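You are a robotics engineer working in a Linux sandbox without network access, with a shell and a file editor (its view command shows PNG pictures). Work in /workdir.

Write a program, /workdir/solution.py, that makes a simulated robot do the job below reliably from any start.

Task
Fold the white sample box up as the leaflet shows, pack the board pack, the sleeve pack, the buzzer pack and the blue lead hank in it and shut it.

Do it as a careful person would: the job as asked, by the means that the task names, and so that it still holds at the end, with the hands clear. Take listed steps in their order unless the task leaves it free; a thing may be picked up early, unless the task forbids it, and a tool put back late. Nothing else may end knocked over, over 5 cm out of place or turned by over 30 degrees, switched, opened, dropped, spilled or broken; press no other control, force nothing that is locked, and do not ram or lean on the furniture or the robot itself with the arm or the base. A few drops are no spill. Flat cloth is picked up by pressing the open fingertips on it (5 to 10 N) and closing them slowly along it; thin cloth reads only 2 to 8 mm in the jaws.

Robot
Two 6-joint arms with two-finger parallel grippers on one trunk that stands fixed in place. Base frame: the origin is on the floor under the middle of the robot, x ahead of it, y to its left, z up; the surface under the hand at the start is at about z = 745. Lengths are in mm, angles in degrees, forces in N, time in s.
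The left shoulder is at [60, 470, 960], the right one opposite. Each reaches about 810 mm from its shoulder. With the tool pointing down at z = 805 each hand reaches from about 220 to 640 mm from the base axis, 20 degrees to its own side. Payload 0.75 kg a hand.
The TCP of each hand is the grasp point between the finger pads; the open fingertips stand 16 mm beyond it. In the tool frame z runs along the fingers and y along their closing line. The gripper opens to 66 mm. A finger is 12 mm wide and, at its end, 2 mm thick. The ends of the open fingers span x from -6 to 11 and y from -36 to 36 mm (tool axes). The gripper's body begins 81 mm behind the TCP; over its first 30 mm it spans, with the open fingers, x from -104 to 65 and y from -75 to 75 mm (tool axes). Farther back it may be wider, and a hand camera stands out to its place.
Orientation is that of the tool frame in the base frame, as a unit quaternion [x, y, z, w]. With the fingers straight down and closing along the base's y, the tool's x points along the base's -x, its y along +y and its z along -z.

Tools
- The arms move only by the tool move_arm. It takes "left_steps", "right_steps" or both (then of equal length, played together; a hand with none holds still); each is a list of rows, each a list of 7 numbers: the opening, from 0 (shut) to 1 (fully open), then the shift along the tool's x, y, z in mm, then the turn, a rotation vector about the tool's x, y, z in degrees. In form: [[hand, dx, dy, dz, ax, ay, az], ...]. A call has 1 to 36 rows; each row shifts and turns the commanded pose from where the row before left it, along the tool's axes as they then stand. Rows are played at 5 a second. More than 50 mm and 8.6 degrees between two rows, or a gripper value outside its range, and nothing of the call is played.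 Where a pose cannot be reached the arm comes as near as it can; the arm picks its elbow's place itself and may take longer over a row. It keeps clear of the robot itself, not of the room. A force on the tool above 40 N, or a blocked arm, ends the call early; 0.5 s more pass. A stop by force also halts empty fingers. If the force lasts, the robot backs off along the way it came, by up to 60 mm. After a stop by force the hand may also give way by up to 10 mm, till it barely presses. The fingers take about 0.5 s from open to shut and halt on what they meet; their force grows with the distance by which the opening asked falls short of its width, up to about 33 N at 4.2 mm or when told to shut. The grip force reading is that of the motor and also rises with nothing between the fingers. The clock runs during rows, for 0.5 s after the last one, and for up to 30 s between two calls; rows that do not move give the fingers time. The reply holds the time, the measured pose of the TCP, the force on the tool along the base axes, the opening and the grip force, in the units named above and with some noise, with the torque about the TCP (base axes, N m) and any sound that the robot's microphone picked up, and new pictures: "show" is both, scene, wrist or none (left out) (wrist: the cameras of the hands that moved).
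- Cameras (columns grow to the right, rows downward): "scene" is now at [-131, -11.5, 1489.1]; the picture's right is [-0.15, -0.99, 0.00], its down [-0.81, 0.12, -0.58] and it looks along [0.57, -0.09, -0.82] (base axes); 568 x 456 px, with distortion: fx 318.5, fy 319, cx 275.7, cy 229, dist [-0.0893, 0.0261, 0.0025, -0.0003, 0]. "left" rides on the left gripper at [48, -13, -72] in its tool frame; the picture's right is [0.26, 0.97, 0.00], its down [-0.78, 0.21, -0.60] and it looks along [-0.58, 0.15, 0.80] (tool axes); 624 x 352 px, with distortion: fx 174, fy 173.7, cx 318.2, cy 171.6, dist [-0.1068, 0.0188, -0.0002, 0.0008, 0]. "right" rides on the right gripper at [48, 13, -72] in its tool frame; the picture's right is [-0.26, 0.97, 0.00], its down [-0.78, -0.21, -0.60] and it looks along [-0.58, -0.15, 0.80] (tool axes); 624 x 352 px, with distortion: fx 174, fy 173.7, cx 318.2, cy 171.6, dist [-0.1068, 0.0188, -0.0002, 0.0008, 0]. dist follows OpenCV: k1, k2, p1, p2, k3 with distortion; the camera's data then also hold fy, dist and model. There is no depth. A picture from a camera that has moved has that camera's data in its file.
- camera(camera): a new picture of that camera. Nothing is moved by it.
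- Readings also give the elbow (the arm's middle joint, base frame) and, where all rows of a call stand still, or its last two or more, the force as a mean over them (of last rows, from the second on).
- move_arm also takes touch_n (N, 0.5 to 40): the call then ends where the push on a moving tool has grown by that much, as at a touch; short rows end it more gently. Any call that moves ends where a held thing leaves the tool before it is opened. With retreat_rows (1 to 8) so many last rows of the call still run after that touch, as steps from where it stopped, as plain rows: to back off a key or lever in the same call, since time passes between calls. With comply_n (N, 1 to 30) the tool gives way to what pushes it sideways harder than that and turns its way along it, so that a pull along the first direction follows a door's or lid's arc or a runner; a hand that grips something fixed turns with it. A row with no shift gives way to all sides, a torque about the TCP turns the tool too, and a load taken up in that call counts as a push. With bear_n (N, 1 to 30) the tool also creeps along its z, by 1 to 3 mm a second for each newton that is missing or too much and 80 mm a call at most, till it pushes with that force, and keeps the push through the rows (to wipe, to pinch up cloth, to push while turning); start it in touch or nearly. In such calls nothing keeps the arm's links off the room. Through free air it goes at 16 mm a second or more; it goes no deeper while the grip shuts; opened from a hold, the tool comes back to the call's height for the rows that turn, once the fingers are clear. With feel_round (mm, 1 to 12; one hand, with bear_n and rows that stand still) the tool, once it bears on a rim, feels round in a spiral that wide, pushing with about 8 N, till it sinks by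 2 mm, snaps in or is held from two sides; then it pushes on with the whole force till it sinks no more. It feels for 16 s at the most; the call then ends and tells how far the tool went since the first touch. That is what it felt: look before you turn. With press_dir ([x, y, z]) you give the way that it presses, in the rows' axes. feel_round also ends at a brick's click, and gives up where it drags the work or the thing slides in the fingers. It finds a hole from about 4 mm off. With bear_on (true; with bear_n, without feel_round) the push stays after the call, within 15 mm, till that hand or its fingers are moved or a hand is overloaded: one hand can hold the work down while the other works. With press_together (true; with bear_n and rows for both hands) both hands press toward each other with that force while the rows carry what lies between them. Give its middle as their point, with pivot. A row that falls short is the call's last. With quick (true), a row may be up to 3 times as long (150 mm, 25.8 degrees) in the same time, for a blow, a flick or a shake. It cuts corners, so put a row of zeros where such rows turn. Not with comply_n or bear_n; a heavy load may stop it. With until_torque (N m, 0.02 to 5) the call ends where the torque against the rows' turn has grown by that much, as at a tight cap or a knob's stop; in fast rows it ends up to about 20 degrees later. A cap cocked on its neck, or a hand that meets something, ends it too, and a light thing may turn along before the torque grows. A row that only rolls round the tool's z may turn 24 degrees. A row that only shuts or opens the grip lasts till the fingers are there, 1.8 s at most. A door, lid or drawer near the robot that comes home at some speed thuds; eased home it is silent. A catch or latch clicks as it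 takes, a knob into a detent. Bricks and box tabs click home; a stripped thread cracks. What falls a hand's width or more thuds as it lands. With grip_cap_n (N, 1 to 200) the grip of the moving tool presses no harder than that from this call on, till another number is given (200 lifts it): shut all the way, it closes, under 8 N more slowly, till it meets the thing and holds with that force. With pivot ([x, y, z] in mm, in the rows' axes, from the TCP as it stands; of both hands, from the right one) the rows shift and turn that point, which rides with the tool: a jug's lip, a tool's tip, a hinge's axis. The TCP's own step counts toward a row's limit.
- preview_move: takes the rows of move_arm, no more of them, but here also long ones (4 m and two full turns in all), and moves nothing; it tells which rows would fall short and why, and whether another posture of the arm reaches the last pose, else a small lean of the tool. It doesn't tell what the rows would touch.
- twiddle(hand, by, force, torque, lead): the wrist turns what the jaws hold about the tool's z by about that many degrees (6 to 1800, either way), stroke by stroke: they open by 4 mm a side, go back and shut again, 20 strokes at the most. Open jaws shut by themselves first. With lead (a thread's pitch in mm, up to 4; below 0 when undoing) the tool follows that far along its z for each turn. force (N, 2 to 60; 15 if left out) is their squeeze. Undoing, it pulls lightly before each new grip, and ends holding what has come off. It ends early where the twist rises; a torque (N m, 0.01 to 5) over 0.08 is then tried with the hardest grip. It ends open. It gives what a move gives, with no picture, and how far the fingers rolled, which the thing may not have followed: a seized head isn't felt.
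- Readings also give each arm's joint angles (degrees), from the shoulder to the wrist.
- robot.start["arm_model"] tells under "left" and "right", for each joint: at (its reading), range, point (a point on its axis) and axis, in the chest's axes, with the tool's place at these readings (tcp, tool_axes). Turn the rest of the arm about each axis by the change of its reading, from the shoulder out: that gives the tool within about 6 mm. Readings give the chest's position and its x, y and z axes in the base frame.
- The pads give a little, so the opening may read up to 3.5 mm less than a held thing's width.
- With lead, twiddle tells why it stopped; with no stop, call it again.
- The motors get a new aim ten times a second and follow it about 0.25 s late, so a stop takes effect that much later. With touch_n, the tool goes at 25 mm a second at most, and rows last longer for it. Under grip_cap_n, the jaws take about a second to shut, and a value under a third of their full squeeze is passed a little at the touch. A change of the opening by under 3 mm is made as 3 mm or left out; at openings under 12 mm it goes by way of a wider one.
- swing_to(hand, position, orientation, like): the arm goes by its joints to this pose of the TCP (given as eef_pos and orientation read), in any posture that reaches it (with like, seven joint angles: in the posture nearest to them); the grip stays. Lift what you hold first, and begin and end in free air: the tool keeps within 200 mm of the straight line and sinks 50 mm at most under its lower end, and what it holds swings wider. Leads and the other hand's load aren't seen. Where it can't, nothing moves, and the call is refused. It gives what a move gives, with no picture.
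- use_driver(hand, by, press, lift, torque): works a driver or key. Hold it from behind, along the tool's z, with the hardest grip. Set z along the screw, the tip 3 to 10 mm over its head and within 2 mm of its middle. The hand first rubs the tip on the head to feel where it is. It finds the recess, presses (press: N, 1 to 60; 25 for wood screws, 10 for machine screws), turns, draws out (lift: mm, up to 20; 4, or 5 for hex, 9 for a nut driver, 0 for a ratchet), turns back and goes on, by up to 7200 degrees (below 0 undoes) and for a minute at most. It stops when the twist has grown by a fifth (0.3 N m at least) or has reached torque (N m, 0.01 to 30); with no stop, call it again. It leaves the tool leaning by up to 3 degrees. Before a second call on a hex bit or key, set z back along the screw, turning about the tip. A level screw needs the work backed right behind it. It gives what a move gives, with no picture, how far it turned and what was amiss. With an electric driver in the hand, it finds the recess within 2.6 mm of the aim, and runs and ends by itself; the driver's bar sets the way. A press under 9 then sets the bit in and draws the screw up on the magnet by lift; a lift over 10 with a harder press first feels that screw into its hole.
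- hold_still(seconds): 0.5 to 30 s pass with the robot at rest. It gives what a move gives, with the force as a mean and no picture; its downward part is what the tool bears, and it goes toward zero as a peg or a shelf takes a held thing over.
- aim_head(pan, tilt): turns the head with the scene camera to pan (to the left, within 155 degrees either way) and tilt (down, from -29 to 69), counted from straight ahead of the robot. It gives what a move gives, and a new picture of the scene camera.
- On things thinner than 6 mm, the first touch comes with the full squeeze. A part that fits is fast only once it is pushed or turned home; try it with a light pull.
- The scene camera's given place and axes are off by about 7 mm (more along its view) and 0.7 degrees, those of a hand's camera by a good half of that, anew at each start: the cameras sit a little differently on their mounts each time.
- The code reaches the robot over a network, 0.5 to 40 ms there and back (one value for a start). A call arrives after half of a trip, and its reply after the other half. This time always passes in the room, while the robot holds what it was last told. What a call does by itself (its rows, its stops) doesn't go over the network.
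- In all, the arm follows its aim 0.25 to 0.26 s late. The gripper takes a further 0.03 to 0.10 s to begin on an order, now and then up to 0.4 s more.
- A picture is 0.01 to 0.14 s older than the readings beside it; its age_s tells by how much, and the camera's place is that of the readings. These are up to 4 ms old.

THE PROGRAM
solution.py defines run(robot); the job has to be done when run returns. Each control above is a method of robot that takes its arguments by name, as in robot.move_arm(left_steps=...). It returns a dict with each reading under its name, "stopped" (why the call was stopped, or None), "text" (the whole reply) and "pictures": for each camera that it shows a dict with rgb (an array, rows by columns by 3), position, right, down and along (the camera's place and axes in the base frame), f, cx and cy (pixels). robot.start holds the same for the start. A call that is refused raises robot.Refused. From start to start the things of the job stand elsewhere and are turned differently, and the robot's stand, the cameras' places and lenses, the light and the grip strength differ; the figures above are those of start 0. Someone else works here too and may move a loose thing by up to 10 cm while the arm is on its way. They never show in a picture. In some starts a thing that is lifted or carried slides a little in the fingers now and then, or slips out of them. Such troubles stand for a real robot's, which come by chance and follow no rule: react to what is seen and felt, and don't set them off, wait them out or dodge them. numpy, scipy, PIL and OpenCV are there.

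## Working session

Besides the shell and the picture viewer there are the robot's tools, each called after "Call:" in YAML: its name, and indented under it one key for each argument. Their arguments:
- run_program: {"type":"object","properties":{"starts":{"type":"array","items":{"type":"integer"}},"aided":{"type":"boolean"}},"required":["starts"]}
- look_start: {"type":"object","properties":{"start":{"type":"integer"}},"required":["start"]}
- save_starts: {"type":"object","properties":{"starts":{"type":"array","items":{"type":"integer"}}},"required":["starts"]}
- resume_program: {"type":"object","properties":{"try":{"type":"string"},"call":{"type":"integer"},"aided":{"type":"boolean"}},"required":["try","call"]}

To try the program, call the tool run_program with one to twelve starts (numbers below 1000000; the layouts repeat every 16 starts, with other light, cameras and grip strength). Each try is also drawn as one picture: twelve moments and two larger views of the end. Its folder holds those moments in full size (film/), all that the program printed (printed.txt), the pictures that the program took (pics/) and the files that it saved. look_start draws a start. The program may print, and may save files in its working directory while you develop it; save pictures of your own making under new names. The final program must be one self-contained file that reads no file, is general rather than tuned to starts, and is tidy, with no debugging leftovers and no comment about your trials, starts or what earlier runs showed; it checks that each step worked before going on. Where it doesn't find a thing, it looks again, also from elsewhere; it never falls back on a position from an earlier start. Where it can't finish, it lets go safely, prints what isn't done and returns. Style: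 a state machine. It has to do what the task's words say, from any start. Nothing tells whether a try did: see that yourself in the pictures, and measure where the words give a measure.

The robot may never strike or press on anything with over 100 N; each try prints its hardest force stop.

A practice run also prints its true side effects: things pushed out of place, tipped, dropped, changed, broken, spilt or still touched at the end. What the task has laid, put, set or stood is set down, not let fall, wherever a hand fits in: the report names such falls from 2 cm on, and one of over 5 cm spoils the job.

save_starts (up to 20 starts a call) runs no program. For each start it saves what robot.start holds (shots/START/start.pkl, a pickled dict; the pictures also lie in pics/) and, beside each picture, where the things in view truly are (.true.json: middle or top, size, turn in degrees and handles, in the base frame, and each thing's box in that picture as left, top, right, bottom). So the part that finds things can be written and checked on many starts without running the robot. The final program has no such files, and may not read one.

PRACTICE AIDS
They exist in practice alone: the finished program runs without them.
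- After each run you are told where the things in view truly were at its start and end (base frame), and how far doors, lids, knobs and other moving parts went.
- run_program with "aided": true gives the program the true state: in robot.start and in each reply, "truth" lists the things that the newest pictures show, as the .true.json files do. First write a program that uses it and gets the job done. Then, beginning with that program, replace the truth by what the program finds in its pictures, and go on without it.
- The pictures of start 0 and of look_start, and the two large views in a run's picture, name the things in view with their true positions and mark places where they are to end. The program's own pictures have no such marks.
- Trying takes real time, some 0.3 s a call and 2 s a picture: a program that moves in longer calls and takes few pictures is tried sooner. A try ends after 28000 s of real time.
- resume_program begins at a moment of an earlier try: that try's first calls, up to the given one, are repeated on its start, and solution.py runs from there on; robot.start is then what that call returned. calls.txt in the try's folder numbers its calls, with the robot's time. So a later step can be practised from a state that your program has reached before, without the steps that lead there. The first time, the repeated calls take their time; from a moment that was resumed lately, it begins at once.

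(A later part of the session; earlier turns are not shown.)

View /workdir/runs/111_start870013/film.png

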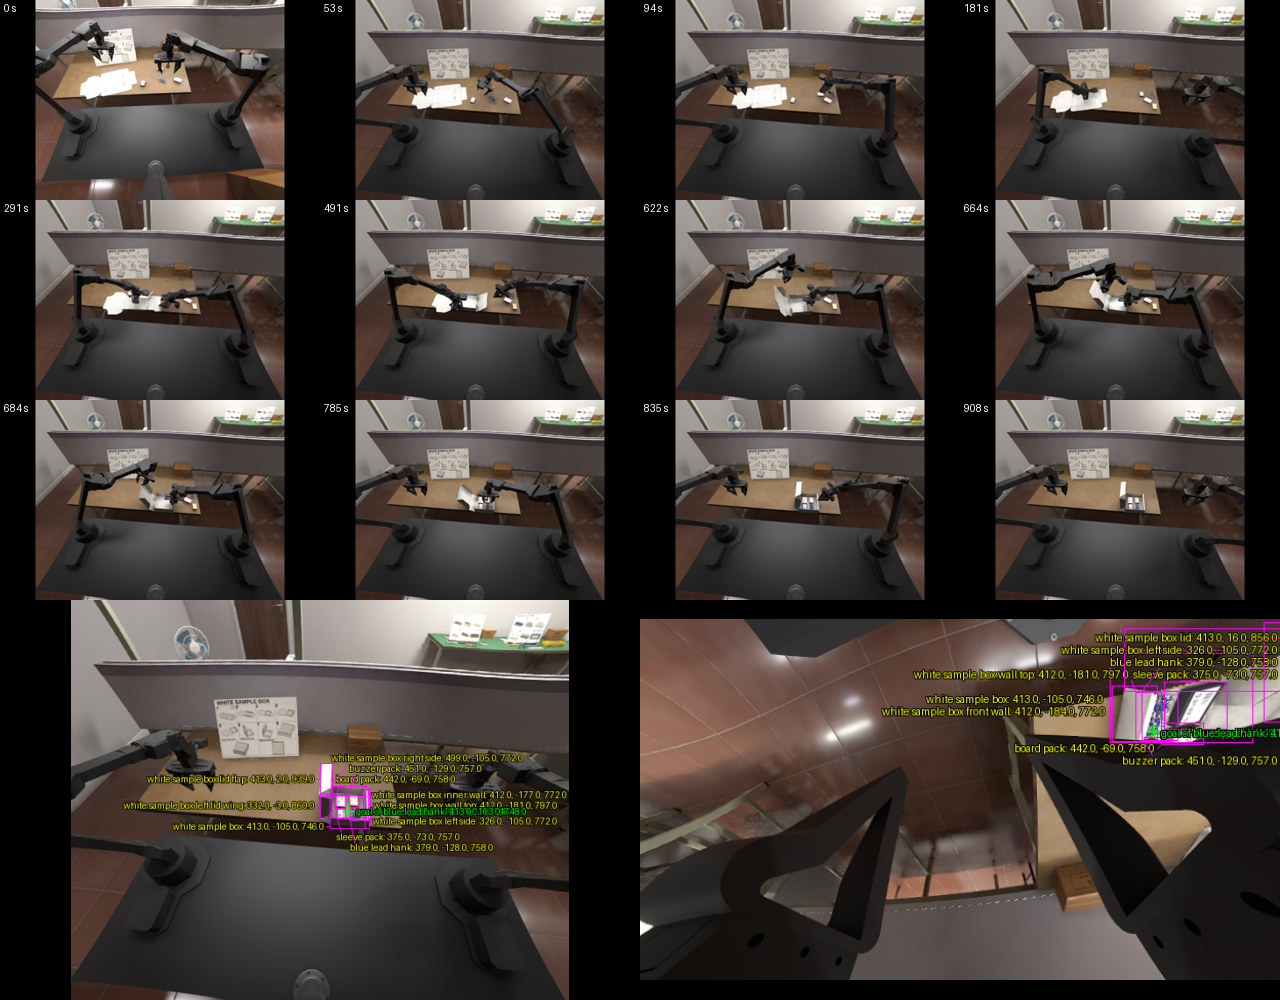

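View /workdir/runs/111_start940002/film.png

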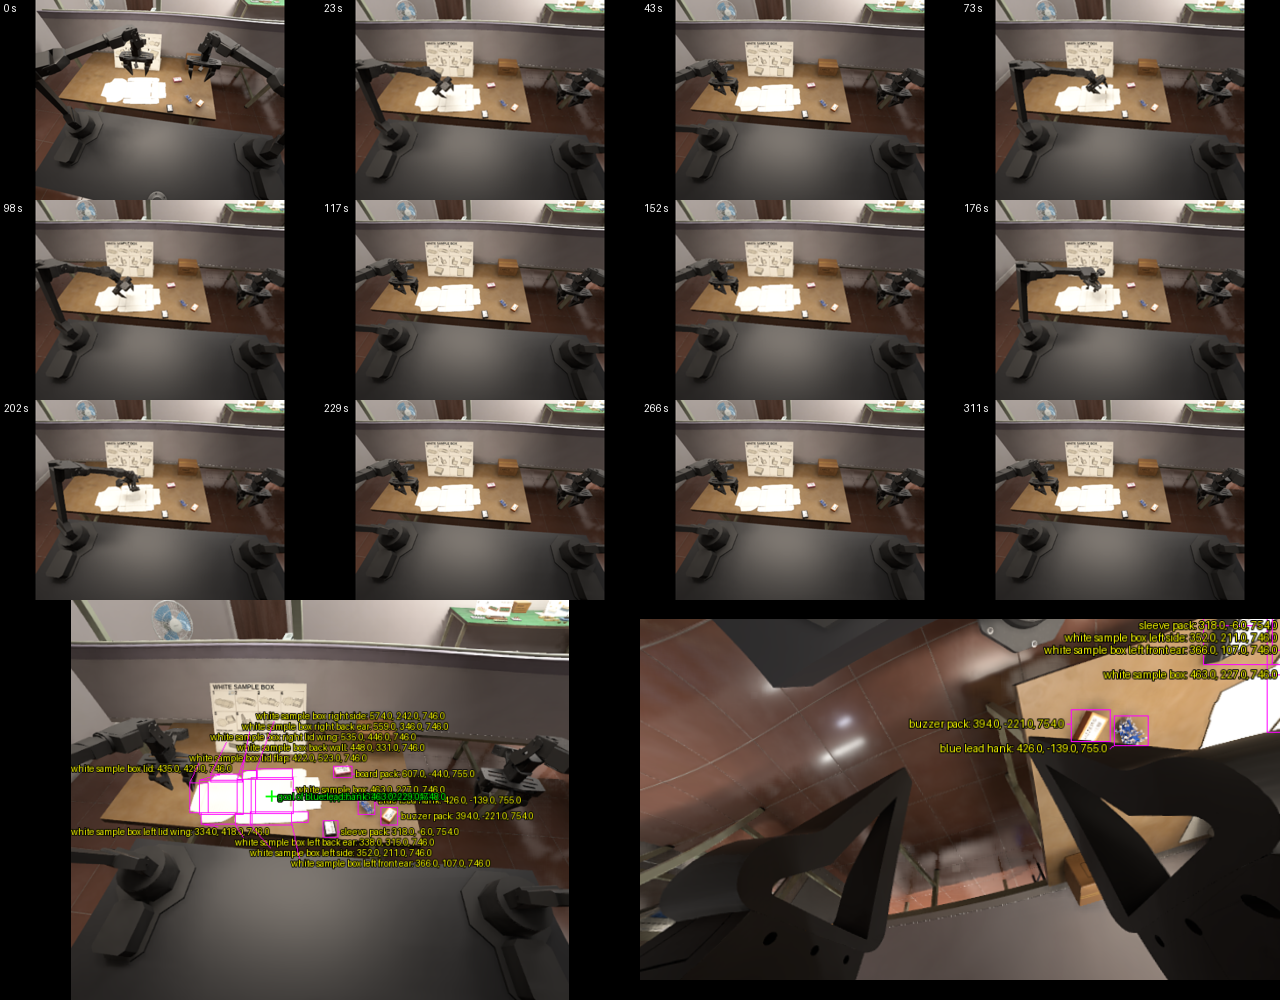

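```bash
cd /workdir; wc -l src/*; ls dev; cat src/b_model.py
```

```text
  117 src/a_base.py
  501 src/b_model.py
  226 src/c_motion.py
  255 src/d_bench.py
  708 src/e_job.py
    5 src/head.txt
   43 src/z_run.py
 1855 total
__pycache__
arm.py
built_ctx12a.py
built_ctx14a.py
built_ctx14b.py
built_ctx15a.py
calib.py
cam.py
dryrun.py
earstat.py
ed.py
ends.py
errs.py
ev.py
exp20.py
exp23.py
exp25.py
exp31.py
exp37.py
exp38.py
fin.py
fit1.py
fit2.py
fit3.py
forces.py
gs.py
h.py
h_old.py
inb.py
jumps.py
kin.py
lg.sh
margins.py
obs2.pkl
ops.py
ov.py
pk.py
pk2.py
pk_tb.py
plot.py
rims.py
rims2.py
rims3.py
rl.sh
stat1.py
stub.py
stub_borrow.py
stub_front.py
stub_front2.py
stub_front3.py
stub_front4.py
stub_to_back.py
stub_truth.py
t1.py
t10.py
t11.py
t12.py
t13.py
t14.py
t15.py
t2.py
t3.py
t4.py
t5.py
t6.py
t7.py
t8.py
t9.py
tb.py
views.pkl
vis.py
wg.sh

# ---------------------------------------------------------------- the box

CARD = 3.0


def both_halves(half):
    half = np.array(half, float)
    return np.r_[half, half[::-1] * [-1, 1]]


def make_panels():
    """name: (parent, point of the crease, its axis, outline), on the flat blank.

    The blank's origin is the middle of its floor, its x points to the right side, its y to the lid.
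    """
    panels = {
        'floor': (None, None, None, both_halves([(86.5, -79), (86.5, 79)])),
        'front': ('floor', (0, -79), -EX, both_halves([(86.7, -130.2), (86.7, -79)])),
        'top': ('front', (0, -130.2), -EX, both_halves([(84.2, -136.9), (84.2, -130.2)])),
        'inner': ('top', (0, -136.9), -EX, both_halves(
            [(30, -187.5), (31, -190.5), (64, -190.5), (65, -187.5), (81.5, -187.5), (84.2, -136.9)])),
        'back': ('floor', (0, 79), EX, both_halves([(86.7, 79), (86.7, 130.2)])),
        'lid': ('back', (0, 130.2), EX, both_halves([(82, 130.2), (82, 278.2)])),
        'flap': ('lid', (0, 278.2), EX, both_halves([(77, 278.2), (66, 320.4)])),
    }
    side = np.array([(86.5, -75.8), (138, -75.8), (138, 75.8), (86.5, 75.8)])
    wing = np.array([(82, 136.3), (91, 138.3), (99, 143.4), (107, 152), (116, 165.5), (125, 183), (125, 254.8),
                     (82, 271.5)])
    for s, name in ((1, 'right'), (-1, 'left')):
        panels[name + ' side'] = ('floor', (86.5 * s, 0), -s * EY, (side * [s, 1])[::s])
        for e, end, far in ((1, 'back', 134.3), (-1, 'front', 136.6)):
            ear = np.array([(90, 75.8), (136, 75.8), (136, far - 20.3), (126, far), (90, far)])
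            panels[f'{name} {end} ear'] = (name + ' side', (0, 75.8 * e), e * EX, (ear * [s, e])[::s * e])
        panels[name + ' wing'] = ('lid', (82 * s, 0), -s * EY, (wing * [s, 1])[::s])
    return panels


PANELS = make_panels()
NUMBER = {name: k for k, name in enumerate(PANELS)}
CREASES = list(PANELS)[1:]


def outline_points(step=4.0):
    """Points along all panels' outlines: panel number, place, and the way the outline runs there."""
    rows = []
    for k, panel in enumerate(PANELS.values()):
        for a, b in zip(panel[3], np.roll(panel[3], -1, 0)):
            n = max(1, int(norm(b - a) / step))
            rows += [(k, *(a + (b - a) * (i + 0.5) / n), *unit(b - a), norm(b - a)) for i in range(n)]
    rows = np.array(rows)
    zero = np.zeros(len(rows))
    return rows[:, 0].astype(int), np.c_[rows[:, 1:3], zero], np.c_[rows[:, 3:5], zero], rows[:, 5] > 6


def blank_map():
    """The flat blank in cells of half a millimetre, each with its panel's number or -1."""
    cells = np.full((1100, 600), -1, np.int16)
    for k, panel in enumerate(PANELS.values()):
        cv2.fillPoly(cells, [np.round(2 * (panel[3] + BLANK_ORIGIN)).astype(np.int32)], k)
    return cells


RIM_PANEL, RIM, RIM_WAY, RIM_LONG = outline_points()
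BLANK_ORIGIN = V(150, 200)
BLANK = blank_map()


def panel_frames(place, angles):
    """For each panel the R and t that take its middle plane from the flat blank into the base frame."""
    R, t = [turn(V(place[4], place[5], 0)) @ rz(place[2])], [V(place[0], place[1], TABLE + CARD / 2 + place[3])]
    for name, angle in zip(CREASES, angles):
        parent, point, axis, _ = PANELS[name]
        k, Q, c = NUMBER[parent], turn(axis * angle), V(*point, 0)
        R.append(R[k] @ Q)
        t.append(t[k] + R[k] @ (c - Q @ c))
    return np.array(R), np.array(t)


def first_hit(R, t, eye, rays):
    """The number of the panel that each ray from an eye meets first, or -1."""
    start, way = np.einsum('kj,kji->ki', eye - t, R)[:, None], rays @ R
    depth = (np.sign(start[..., 2]) * CARD / 2 - start[..., 2]) / (way[..., 2] + 1e-12)
    cell = 2 * (start[..., :2] + depth[..., None] * way[..., :2] + BLANK_ORIGIN)
    u, v = np.moveaxis(np.round(cell.clip(0, (599, 1099))).astype(int), -1, 0)
    hit = (BLANK[v, u] == np.arange(len(R))[:, None]) & (depth > 0)
    return np.where(hit.any(0), np.where(hit, depth, np.inf).argmin(0), -1)


# ---------------------------------------------------------------- pictures

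def grid(low, high, cell, height=0.0):
    xs, ys = np.arange(low[0], high[0], cell), np.arange(low[1], high[1], cell)
    return np.stack(np.meshgrid(xs, ys, [TABLE + height], indexing='ij'), -1)[:, :, 0]


def cast(eye, points, height=0.0):
    """Where the lines from an eye through points meet a level plane."""
    d = points - eye
    return (eye + d * (TABLE + height - eye[2]) / np.minimum(d[:, 2:], -10))[:, :2]


class View:
    """A picture, with the camera's pose as the robot reads it. Colours are relative to the table's."""

    def __init__(self, name, picture, q=None):
        self.name, self.q = name, q
        self.rgb = np.asarray(picture['rgb'])
        self.height, self.width = self.rgb.shape[:2]
        self.place = V(*picture['position'])
        u, _, vt = np.linalg.svd(np.c_[picture['right'], picture['down'], picture['along']])
        self.axes = u @ vt
        self.focal = V(picture['f'], picture.get('fy', picture['f']))
        self.centre = V(picture['cx'], picture['cy'])
        self.dist = V(*picture.get('dist', np.zeros(5)))
        self.image = cv2.GaussianBlur(self.rgb.astype(np.float32), (0, 0), 0.7)
        c = self.sample((self.place, self.axes), grid((280, -300), (560, 560), 8)).reshape(-1, 3)
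        brown = c[(tint(c) < -0.22) & (c[:, 1] > 50)]
        self.image /= np.median(brown, 0) if len(brown) > 30 else V(160, 130, 95)

    def project(self, pose, points):
        c = (points - pose[0]) @ pose[1]
        z = np.maximum(c[..., 2], 0.3 * np.hypot(c[..., 0], c[..., 1]) + 1e-6)
        x, y = c[..., 0] / z, c[..., 1] / z
        k1, k2, p1, p2, k3 = self.dist
        r2 = x * x + y * y
        g = 1 + r2 * (k1 + r2 * (k2 + r2 * k3))
        u = x * g + 2 * p1 * x * y + p2 * (r2 + 2 * x * x)
        v = y * g + p1 * (r2 + 2 * y * y) + 2 * p2 * x * y
        return np.stack([u, v], -1) * self.focal + self.centre

    def sees(self, pose, points):
        uv, d = self.project(pose, points), points - pose[0]
        return ((uv > 3).all(-1) & (uv < [self.width - 4, self.height - 4]).all(-1)
                & (d @ pose[1][:, 2] > 0.42 * norm(d, axis=-1)))

    def colours(self, uv):
        return np.stack([map_coordinates(self.image[..., k], [uv[..., 1], uv[..., 0]], order=1, mode='nearest')
                         for k in range(3)], -1)

    def sample(self, pose, points):
        """The colours at points in space; black where they are out of view."""
        return self.colours(self.project(pose, points)) * self.sees(pose, points)[..., None]


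def ramp(value, start, full):
    return np.clip((value - start) / (full - start), 0, 1).astype(np.float32)


def tint(c):
    return np.log((c[..., 2] + 0.05) / (c[..., 0] + 0.05))


def whiteness(c):
    return c[..., 2] - 0.8 * c[..., 0]


def is_table(c):
    return (np.abs(tint(c)) < 0.18) & (c[..., 1] > 0.45) & (c[..., 0] < 1.18 * c[..., 1])


def is_card(c):
    return (tint(c) > 0.2) & (c[..., 1] > 0.9)


def correlate(image, kernel):
    return cv2.filter2D(image, -1, kernel.astype(np.float32), borderType=cv2.BORDER_CONSTANT)


# ---------------------------------------------------------------- what is known of arms, cameras and box

CAMERAS = 'scene', 'left', 'right'

# The table's near and right edges; the foot and the right end of the leaflet that stands at its back.
Table = namedtuple('Table', 'near right foot end')

# A normal points from light to dark, and is a pixel long or a millimetre, whichever is more.
Contour = namedtuple('Contour', 'pick face uv normal shade')


class Fit(namedtuple('Fit', 'x cov good bad')):
    """A belief after a view, and how many points of the box's outline bear it out or belie it."""

    @property
    def merit(self):
        return self.good - 1.5 * self.bad

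    @property
    def sound(self):
        return self.good >= 30 and self.bad < 0.3 * self.good


class Belief:
    """A Gaussian over the joints' reading errors, the cameras' mounts, the box's place and its creases.

    It is refined by fitting the box's outline to pictures.
    """

    def __init__(self):
        spreads = {'box': [30, 30, rad(10), 0.3, 1e-4, 1e-4], 'creases': [1e-4] * len(CREASES),
                   'scene mount': [6] * 3 + [rad(0.7)] * 3}
        for hand in SIDE:
            spreads[hand + ' joints'] = rad([1, 0.6, 0.6, 3, 1.5, 2])
            spreads[hand + ' mount'] = [3.5] * 3 + [rad(0.35)] * 3
        for camera in CAMERAS:
            spreads[camera + ' glare'] = [0.3]
            spreads[camera + ' jitter'] = V(0.4, 0.4, 0.4, *rad([0.1] * 3))
        self.at, n = {}, 0
        for key, s in spreads.items():
            self.at[key] = np.arange(n, n + len(s))
            n += len(s)
        self.at['place'] = self.at['box'][:3]
        self.spreads, self.table = spreads, Table(-1e6, -1e6, 1e6, 1e6)
        self.x, self.creep, self.cov = np.zeros(n), np.zeros(n), np.zeros((n, n))
        self.forget()

    def __getitem__(self, key):
        return self.x[self.at[key]]

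    def suppose(self, index, value, spread):
        """Forget some entries and start them anew."""
        self.x[index] = value
        self.cov[index, :] = self.cov[:, index] = 0
        self.cov[index, index] = np.square(spread)

    def forget(self):
        """Start anew, with no more than a rough idea of where the flat blank lies."""
        self.calibrated = False
        for key, spread in self.spreads.items():
            self.suppose(self.at[key], self[key] if key == 'box' else 0, spread)

    def loosen(self, mm):
        """Allow for the box having moved by about this much, and for its free creases having crept."""
        self.creep[self.at['place']] = mm, mm, mm / 150
        self.cov += np.diag(self.creep ** 2)

    def freeze(self):
        """Take the arms' and cameras' errors as known. What is left of them is put down to each picture's jitter."""
        self.calibrated = True
        for key in self.at:
            if key.endswith(('joints', 'mount')):
                self.suppose(self.at[key], self[key], 1e-4)

    def crease(self, name):
        return self.at['creases'][CREASES.index(name)]

    def angle(self, name):
        return deg(self.x[self.crease(name)])

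    def bend(self, name, angle, spread=0.005):
        self.suppose(self.crease(name), rad(angle), rad(spread))
        self.creep[self.crease(name)] = rad(spread) / 3

    def bent(self, angles):
        """A guess with other angles at some creases."""
        x = self.x.copy()
        for name, angle in angles.items():
            x[self.crease(name)] = rad(angle)
        return x

    def frames(self, x=None):
        x = self.x if x is None else x
        return panel_frames(x[self.at['box']], x[self.at['creases']])

    def camera(self, view, x=None):
        """Where a view's camera truly was."""
        x = self.x if x is None else x
        p, R = view.place, view.axes
        if view.q is not None:
            p0, R0 = forward(view.name, view.q)
            p1, R1 = forward(view.name, view.q + x[self.at[view.name + ' joints']])
            p, R = p1 + R1 @ R0.T @ (p - p0), R1 @ R0.T @ R
        m = x[self.at[view.name + ' mount']] + x[self.at[view.name + ' jitter']]
        return p + R @ m[:3], R @ turn(m[3:])

    def rim(self, x=None, pick=slice(None), face=1):
        """Outline points on the panels' inner (1) or outer (-1) face."""
        (R, t), k = self.frames(x), RIM_PANEL[pick]
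        return np.einsum('nij,nj->ni', R[k], RIM[pick] + np.multiply.outer(face, EZ * CARD / 2)) + t[k]

    @staticmethod
    def fill(outlines, shape):
        mask = np.zeros(shape, np.uint8)
        for k in range(len(PANELS)):
            cv2.fillPoly(mask, [np.round(outlines[RIM_PANEL == k].clip(-3000, 3000) * 8).astype(np.int32)], 1, shift=3)
        return cv2.morphologyEx(mask, cv2.MORPH_CLOSE, np.ones((5, 5), np.uint8))

    def shadow(self, view, height=0.0):
        """The box's outlines, cast from a view's camera on a level plane."""
        return cast(self.camera(view)[0], self.rim(), height)

    def cover(self, view, points, margin):
        """Where on a level grid of points the box shows in a view."""
        cell = points[1, 0, 0] - points[0, 0, 0]
        outlines = (self.shadow(view, points[0, 0, 2] - TABLE) - points[0, 0, :2]) / cell
        size = int(margin / cell) * 2 + 1
        return cv2.dilate(self.fill(outlines[:, ::-1], points.shape[:2]), np.ones((size, size), np.uint8))

    def contour(self, view, x):
        """The outline points at which a view should show lit card beside the table or a shaded wall."""
        pose, (R, t) = self.camera(view, x), self.frames(x)
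        faces = np.sign(np.einsum('ki,ki->k', R[:, :, 2], pose[0] - t))
        lit = np.append((faces > 0) | (faces * R[:, 2, 2] > 0.35), False)
        face = faces[RIM_PANEL]
        points = self.rim(x, face=face)
        pick = np.flatnonzero(RIM_LONG & view.sees(pose, points))
        face, points, k = face[pick], points[pick], RIM_PANEL[pick]
        rays, way = points - pose[0], np.einsum('nij,nj->ni', R[k], RIM_WAY[pick])
        out = np.cross(rays, way) * face[:, None]
        pixel = rays @ pose[1][:, 2] / view.focal[0]
        out *= (np.maximum(pixel, 1) / (norm(out, axis=1) + 1e-9))[:, None]
        own, inner, near, far = (first_hit(R, t, pose[0], rays + steps * out) for steps in (-0.7, -2.5, 2.5, 5))
        behind, open_air = cast(pose[0], points)[:, 0], (near < 0) & (far < 0)
        keep = ((own == k) & (lit[inner] == lit[k]) & (lit[near] != lit[k]) & (lit[far] != lit[k])
                & (~open_air | (behind < self.table.foot - 4)))
        cut_shows = (np.cross(way, R[k, :, 2]) * rays).sum(1) < 0
        face = np.where(~lit[k] & cut_shows, -face, face)[keep]
        points = self.rim(x, pick[keep], face)
        uv = view.project(pose, points)
        along = view.project(pose, points + 0.5 * way[keep]) - uv
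        length = (faces * np.where(lit[:-1], 1, -1))[k[keep]] / np.minimum(pixel[keep], 1)
        normal = np.c_[-along[:, 1], along[:, 0]] * (length / (norm(along, axis=1) + 1e-9))[:, None]
        return Contour(pick[keep], face, uv, normal, (~open_air | (behind < self.table.near + 4))[keep])

    def slopes(self, view, x, free, contour):
        """How far each contour point moves along its normal with each free entry."""
        def pixels(y):
            uv = view.project(self.camera(view, y), self.rim(y, contour.pick, contour.face))
            return (uv * contour.normal).sum(1) / (contour.normal ** 2).sum(1) + y[self.at[view.name + ' glare'][0]]
        base, J = pixels(x), np.zeros((len(contour.pick), len(x)))
        for i in free:
            y = x.copy()
            y[i] += 1e-4
            J[:, i] = (pixels(y) - base) / 1e-4
        return J

    @staticmethod
    def find_edges(view, contour, reach):
        """Along each normal, how far off the step from lit card to table or shade lies, and whether there is one."""
        s = np.arange(-reach - 3.5, reach + 3.6, 0.5)
        c = view.colours(contour.uv[:, None] + s[None, :, None] * contour.normal[:, None])
        step = whiteness(c[:, 5:-9]) - whiteness(c[:, 9:-5])
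        inside, outside = c[:, :-14], c[:, 14:]
        browner = (tint(outside) < np.minimum(0.3, tint(inside) - 0.15)) & (outside[..., 1] > 0.12)
        greyer = contour.shade[:, None] & (outside[..., 1] > 0.65) & (outside[..., 1] < 0.8 * inside[..., 1])
        fits = (browner | greyer) & (tint(inside) > 0.1) & (inside[..., 1] > 0.6)
        score = step * fits / (1 + (s[7:-7] / (reach + 1)) ** 2)
        i, k = np.arange(len(c)), score.argmax(1).clip(1, step.shape[1] - 2)
        a, b, d = step[i, k - 1], step[i, k], step[i, k + 1]
        found = (score[i, k] > 0.06) & (b >= a) & (b >= d)
        return s[k + 7] + 0.25 * (a - d) / np.minimum(a - 2 * b + d, -1e-9), found

    def fit(self, view, guess=None, reaches=(16, 16, 8, 8, 4, 4, 2.5, 2.5)):
        """The belief after a view, starting from its own mean or from another guess."""
        x = mean = self.x if guess is None else guess
        fit = Fit(x, self.cov, 0, 0)
        keys = ['box', 'creases'] + [k for k in self.at if k.startswith(view.name)]
        free = [i for k in keys for i in self.at[k] if self.cov[i, i] > 1e-7]
        prior = np.linalg.inv(self.cov)
        for reach in reaches:
            contour = self.contour(view, x)
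            if len(contour.pick) < 5:
                break
            off, found = self.find_edges(view, contour, reach)
            off = off - x[self.at[view.name + ' glare'][0]]
            J = self.slopes(view, x, free, contour)
            scale, dx = max(0.5, reach / 5), np.zeros(len(x))
            for _ in range(5):
                w = found / (1 + ((off - J @ dx) / scale) ** 2) ** (2 if reach < 5 else 1) / (2 * scale) ** 2
                cov = np.linalg.inv(prior + J.T @ (J * w[:, None]))
                dx = cov @ (J.T @ (w * off) + prior @ (mean - x))
            x = x + dx
            good = found & (np.abs(off - J @ dx) < 1.2)
            inside, outside = (view.colours(contour.uv + steps * contour.normal) for steps in (-2, 3))
            bad = (is_table(inside) | is_card(outside)) & ~contour.shade
            fit = Fit(x, cov, int(good.sum()), int((bad & ~good).sum()))
        return fit

    def best_fit(self, view, guesses):
        """The best of the fits from several guesses at the creases; the first stands unless clearly beaten."""
        fits = [self.fit(view, self.bent(guess)) for guess in guesses]
        return max(fits, key=lambda fit: fit.merit + max(12, fit.good / 8) * (fit is fits[0]))

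    def search(self, view, turns, cell=4.0):
        """The box's place, turned by one of `turns`, where the view shows its shape best."""
        points = grid((150, -400), (720, 720), cell)
        c = view.sample(self.camera(view), points)
        white = ramp(whiteness(c), 0.3, 0.6) * (c[..., 1] > 0.8) - is_table(c)
        outlines, half, best = self.shadow(view) - self['place'][:2], int(380 / cell), (-np.inf,)
        for angle in turns:
            inside = self.fill((outlines @ rz(angle)[:2, :2].T / cell + half)[:, ::-1], (2 * half + 1,) * 2)
            band = np.ones((11, 11), np.uint8)
            score = correlate(white, 2.0 * inside - cv2.dilate(inside, band) - 0.8 * cv2.erode(inside, band))
            best = max(best, (score.max(), *points.reshape(-1, 3)[score.argmax(), :2], angle))
        return V(best[1], best[2], wrap(self['place'][2] + best[3]))

    def adopt(self, fit):
        self.x, self.cov = fit.x.copy(), (fit.cov + fit.cov.T) / 2
        for camera in CAMERAS:
            key = camera + ' jitter'
            self.suppose(self.at[key], 0, self.spreads[key] * (2.5 if self.calibrated and camera in SIDE else 1))


# ---------------------------------------------------------------- the table and the packs

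Pack = namedtuple('Pack', 'name length width height labelled')
Spot = namedtuple('Spot', 'point yaw')
BOARD, SLEEVE, BUZZER, HANK = PACKS = (
    Pack('board pack', 66, 42, 20, True), Pack('sleeve pack', 56, 40, 18, True),
    Pack('buzzer pack', 58, 36, 18, True), Pack('blue lead hank', 66, 36, 20, False))


def span(pack, yaw):
    """How far a turned pack extends along x and y."""
    return np.abs(rz(yaw)[:2, :2]) @ (pack.length, pack.width)


def colour_on_table(pack, c):
    """How like a pack's own colour (pink, black, orange or blue) some colours are."""
    r, g, b = np.moveaxis(np.log(c + 0.05), -1, 0)
    return {BOARD: ramp(r + 0.7 * b - 1.7 * g, 0.08, 0.3) * ramp(b - g, -0.1, 0.1),
            SLEEVE: ramp(c[..., 0], 0.8, 0.45) * ramp(b - r, 0.05, 0.2),
            BUZZER: ramp(r - b, 0.12, 0.45),
            HANK: ramp(b - r, 0.15, 0.9) * ramp(c[..., 0], 1.15, 0.8) * ramp(c[..., 2], 0.45, 0.8)}[pack]


def colour_on_card(pack, c, floor):
    """The same in the box's shade, judged against colours from its floor."""
    low, high = np.percentile(floor[:, 1], [55, 85])
    white = np.median(floor[(floor[:, 1] >= low) & (floor[:, 1] <= high)], 0)
    r, g, b = np.moveaxis(np.log((c + 0.03) / (white + 0.03)), -1, 0)
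    return {BOARD: ramp(r + 0.7 * b - 1.7 * g, 0.15, 0.45) * ramp(b - g, -0.1, 0.1),
            SLEEVE: ramp(g, -0.4, -1) * ramp(np.abs(r - b), 0.5, 0.25),
            BUZZER: ramp(r - b, 0.4, 1) * ramp(g - b, 0, 0.3),
            HANK: ramp(b - r, 0.15, 0.6)}[pack] * (c[..., 1] > 0)


def stencils(pack, cell, blur):
    """For each yaw, the weights that average over a pack's face, over its rim, and over a wider band round its face."""
    reach = np.arange(-int(52 / cell), int(52 / cell) + 1) * cell
    x, y = np.meshgrid(reach, reach, indexing='ij')
    for yaw in rad(np.arange(0, 180, 3 * cell)):
        out = np.maximum(np.abs(x * np.cos(yaw) + y * np.sin(yaw)) - pack.length / 2,
                         np.abs(y * np.cos(yaw) - x * np.sin(yaw)) - pack.width / 2)
        face = ramp(out, cell / 2 - 2.5, -cell / 2 - 2.5)
        rim, band = (ramp(out, end + cell / 2, end - cell / 2) - face for end in (blur, 8))
        yield face / face.sum(), rim / rim.sum(), band / band.sum()


def best_spot(scores, least, points, base, taken):
    """The best of the scores for each yaw and point, away from points that are taken; None if it is too low."""
    for point in taken:
        scores = scores * (norm(points[..., :2] - point[:2], axis=-1) > 33)
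    k, i, j = np.unravel_index(scores.argmax(), scores.shape)
    return Spot(V(*points[i, j, :2], TABLE + base), np.pi * k / len(scores)) if scores[k, i, j] > least else None


def find_on_table(belief, view, pack, low, high, cell, taken=(), trust=0.0):
    """Where a pack shows best on the table between two corners: a white label in a coloured rim, or a blue patch.

    `trust` is how much a label counts whose rim does not show its colour.
    """
    points = grid(V(*low) - 50, V(*high) + 50, cell, pack.height * (1 if pack.labelled else 0.7))
    c = view.sample(belief.camera(view), points)
    colour, white = colour_on_table(pack, c), ramp(c[..., 1], 1.05, 1.45)
    shapes, rims = [], []
    for face, rim, band in stencils(pack, cell, 2):
        shapes.append(correlate(white, face - rim) if pack.labelled else correlate(colour, face - band))
        rims.append(correlate(colour, band - face) if pack.labelled else np.ones_like(colour))
    peaks = shapes == cv2.dilate(np.max(shapes, 0), np.ones((int(15 / cell) * 2 + 1,) * 2, np.uint8))
    allowed = (((points[..., :2] >= low) & (points[..., :2] <= high)).all(-1) & (belief.cover(view, points, 10) == 0)
               & ((points[..., 0] < belief.table.foot) | (points[..., 1] < belief.table.end - 35)))
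    coloured = np.maximum(trust, ramp(np.array(rims), 0, 0.2) ** 0.5)
    return best_spot(shapes * coloured * peaks * allowed, 0.2, points, 0, taken)


def find_in_box(belief, view, pack, taken=(), cell=1.5):
    """Where a pack shows best on the box's floor: a thin coloured rim, or a blue patch."""
    pose, middle = belief.camera(view), belief['place'][:2]
    points = grid(middle - 120, middle + 120, cell, CARD + pack.height * (1 if pack.labelled else 0.7))
    floor = view.sample(pose, grid(middle - 65, middle + 65, 4, CARD)).reshape(-1, 3)
    colour = colour_on_card(pack, view.sample(pose, points), floor)
    thin = cv2.morphologyEx(colour, cv2.MORPH_TOPHAT, np.ones((int(14 / cell),) * 2, np.uint8))
    scores = [correlate(thin, rim - face) if pack.labelled else correlate(colour, face - band)
              for face, rim, band in stencils(pack, cell, 0.5)]
    return best_spot(scores * (np.abs(points[..., :2] - middle) < 70).all(-1), 0.28, points, CARD, taken)


def find_table(belief, view, cell=4.0):
    """The table's edges, and where the leaflet stands behind the blank."""
    points = grid((150, -600), (900, 560), cell)
    c, card = view.sample(belief.camera(view), points), belief.cover(view, points, 8)
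    _, parts = cv2.connectedComponents(cv2.morphologyEx(is_table(c) | card, cv2.MORPH_OPEN, np.ones((3, 3), np.uint8)))
    top = parts == np.bincount(parts[card > 0]).argmax()
    x, y = np.where(top, points[..., 0], np.nan), np.where(top, points[..., 1], np.nan)
    xs, ys = points[:, 0, 0], points[0, :, 1]
    near = np.median(np.fmin.reduce(x[:, (ys > -250) & (ys < 300)], 0, initial=xs[-1]))
    right = np.median(np.fmin.reduce(y[(xs > near + 20) & (xs < near + 250)], 1, initial=0))
    foot = np.percentile(np.fmax.reduce(x[:, (ys > 0) & (ys < 450)], 0, initial=xs[0]), 20)
    leaflet = is_card(c[np.abs(xs - min(foot + 110, 850)) < 40]).mean(0) > 0.7
    return Table(near, right, foot, ys[leaflet].min(initial=300))
```

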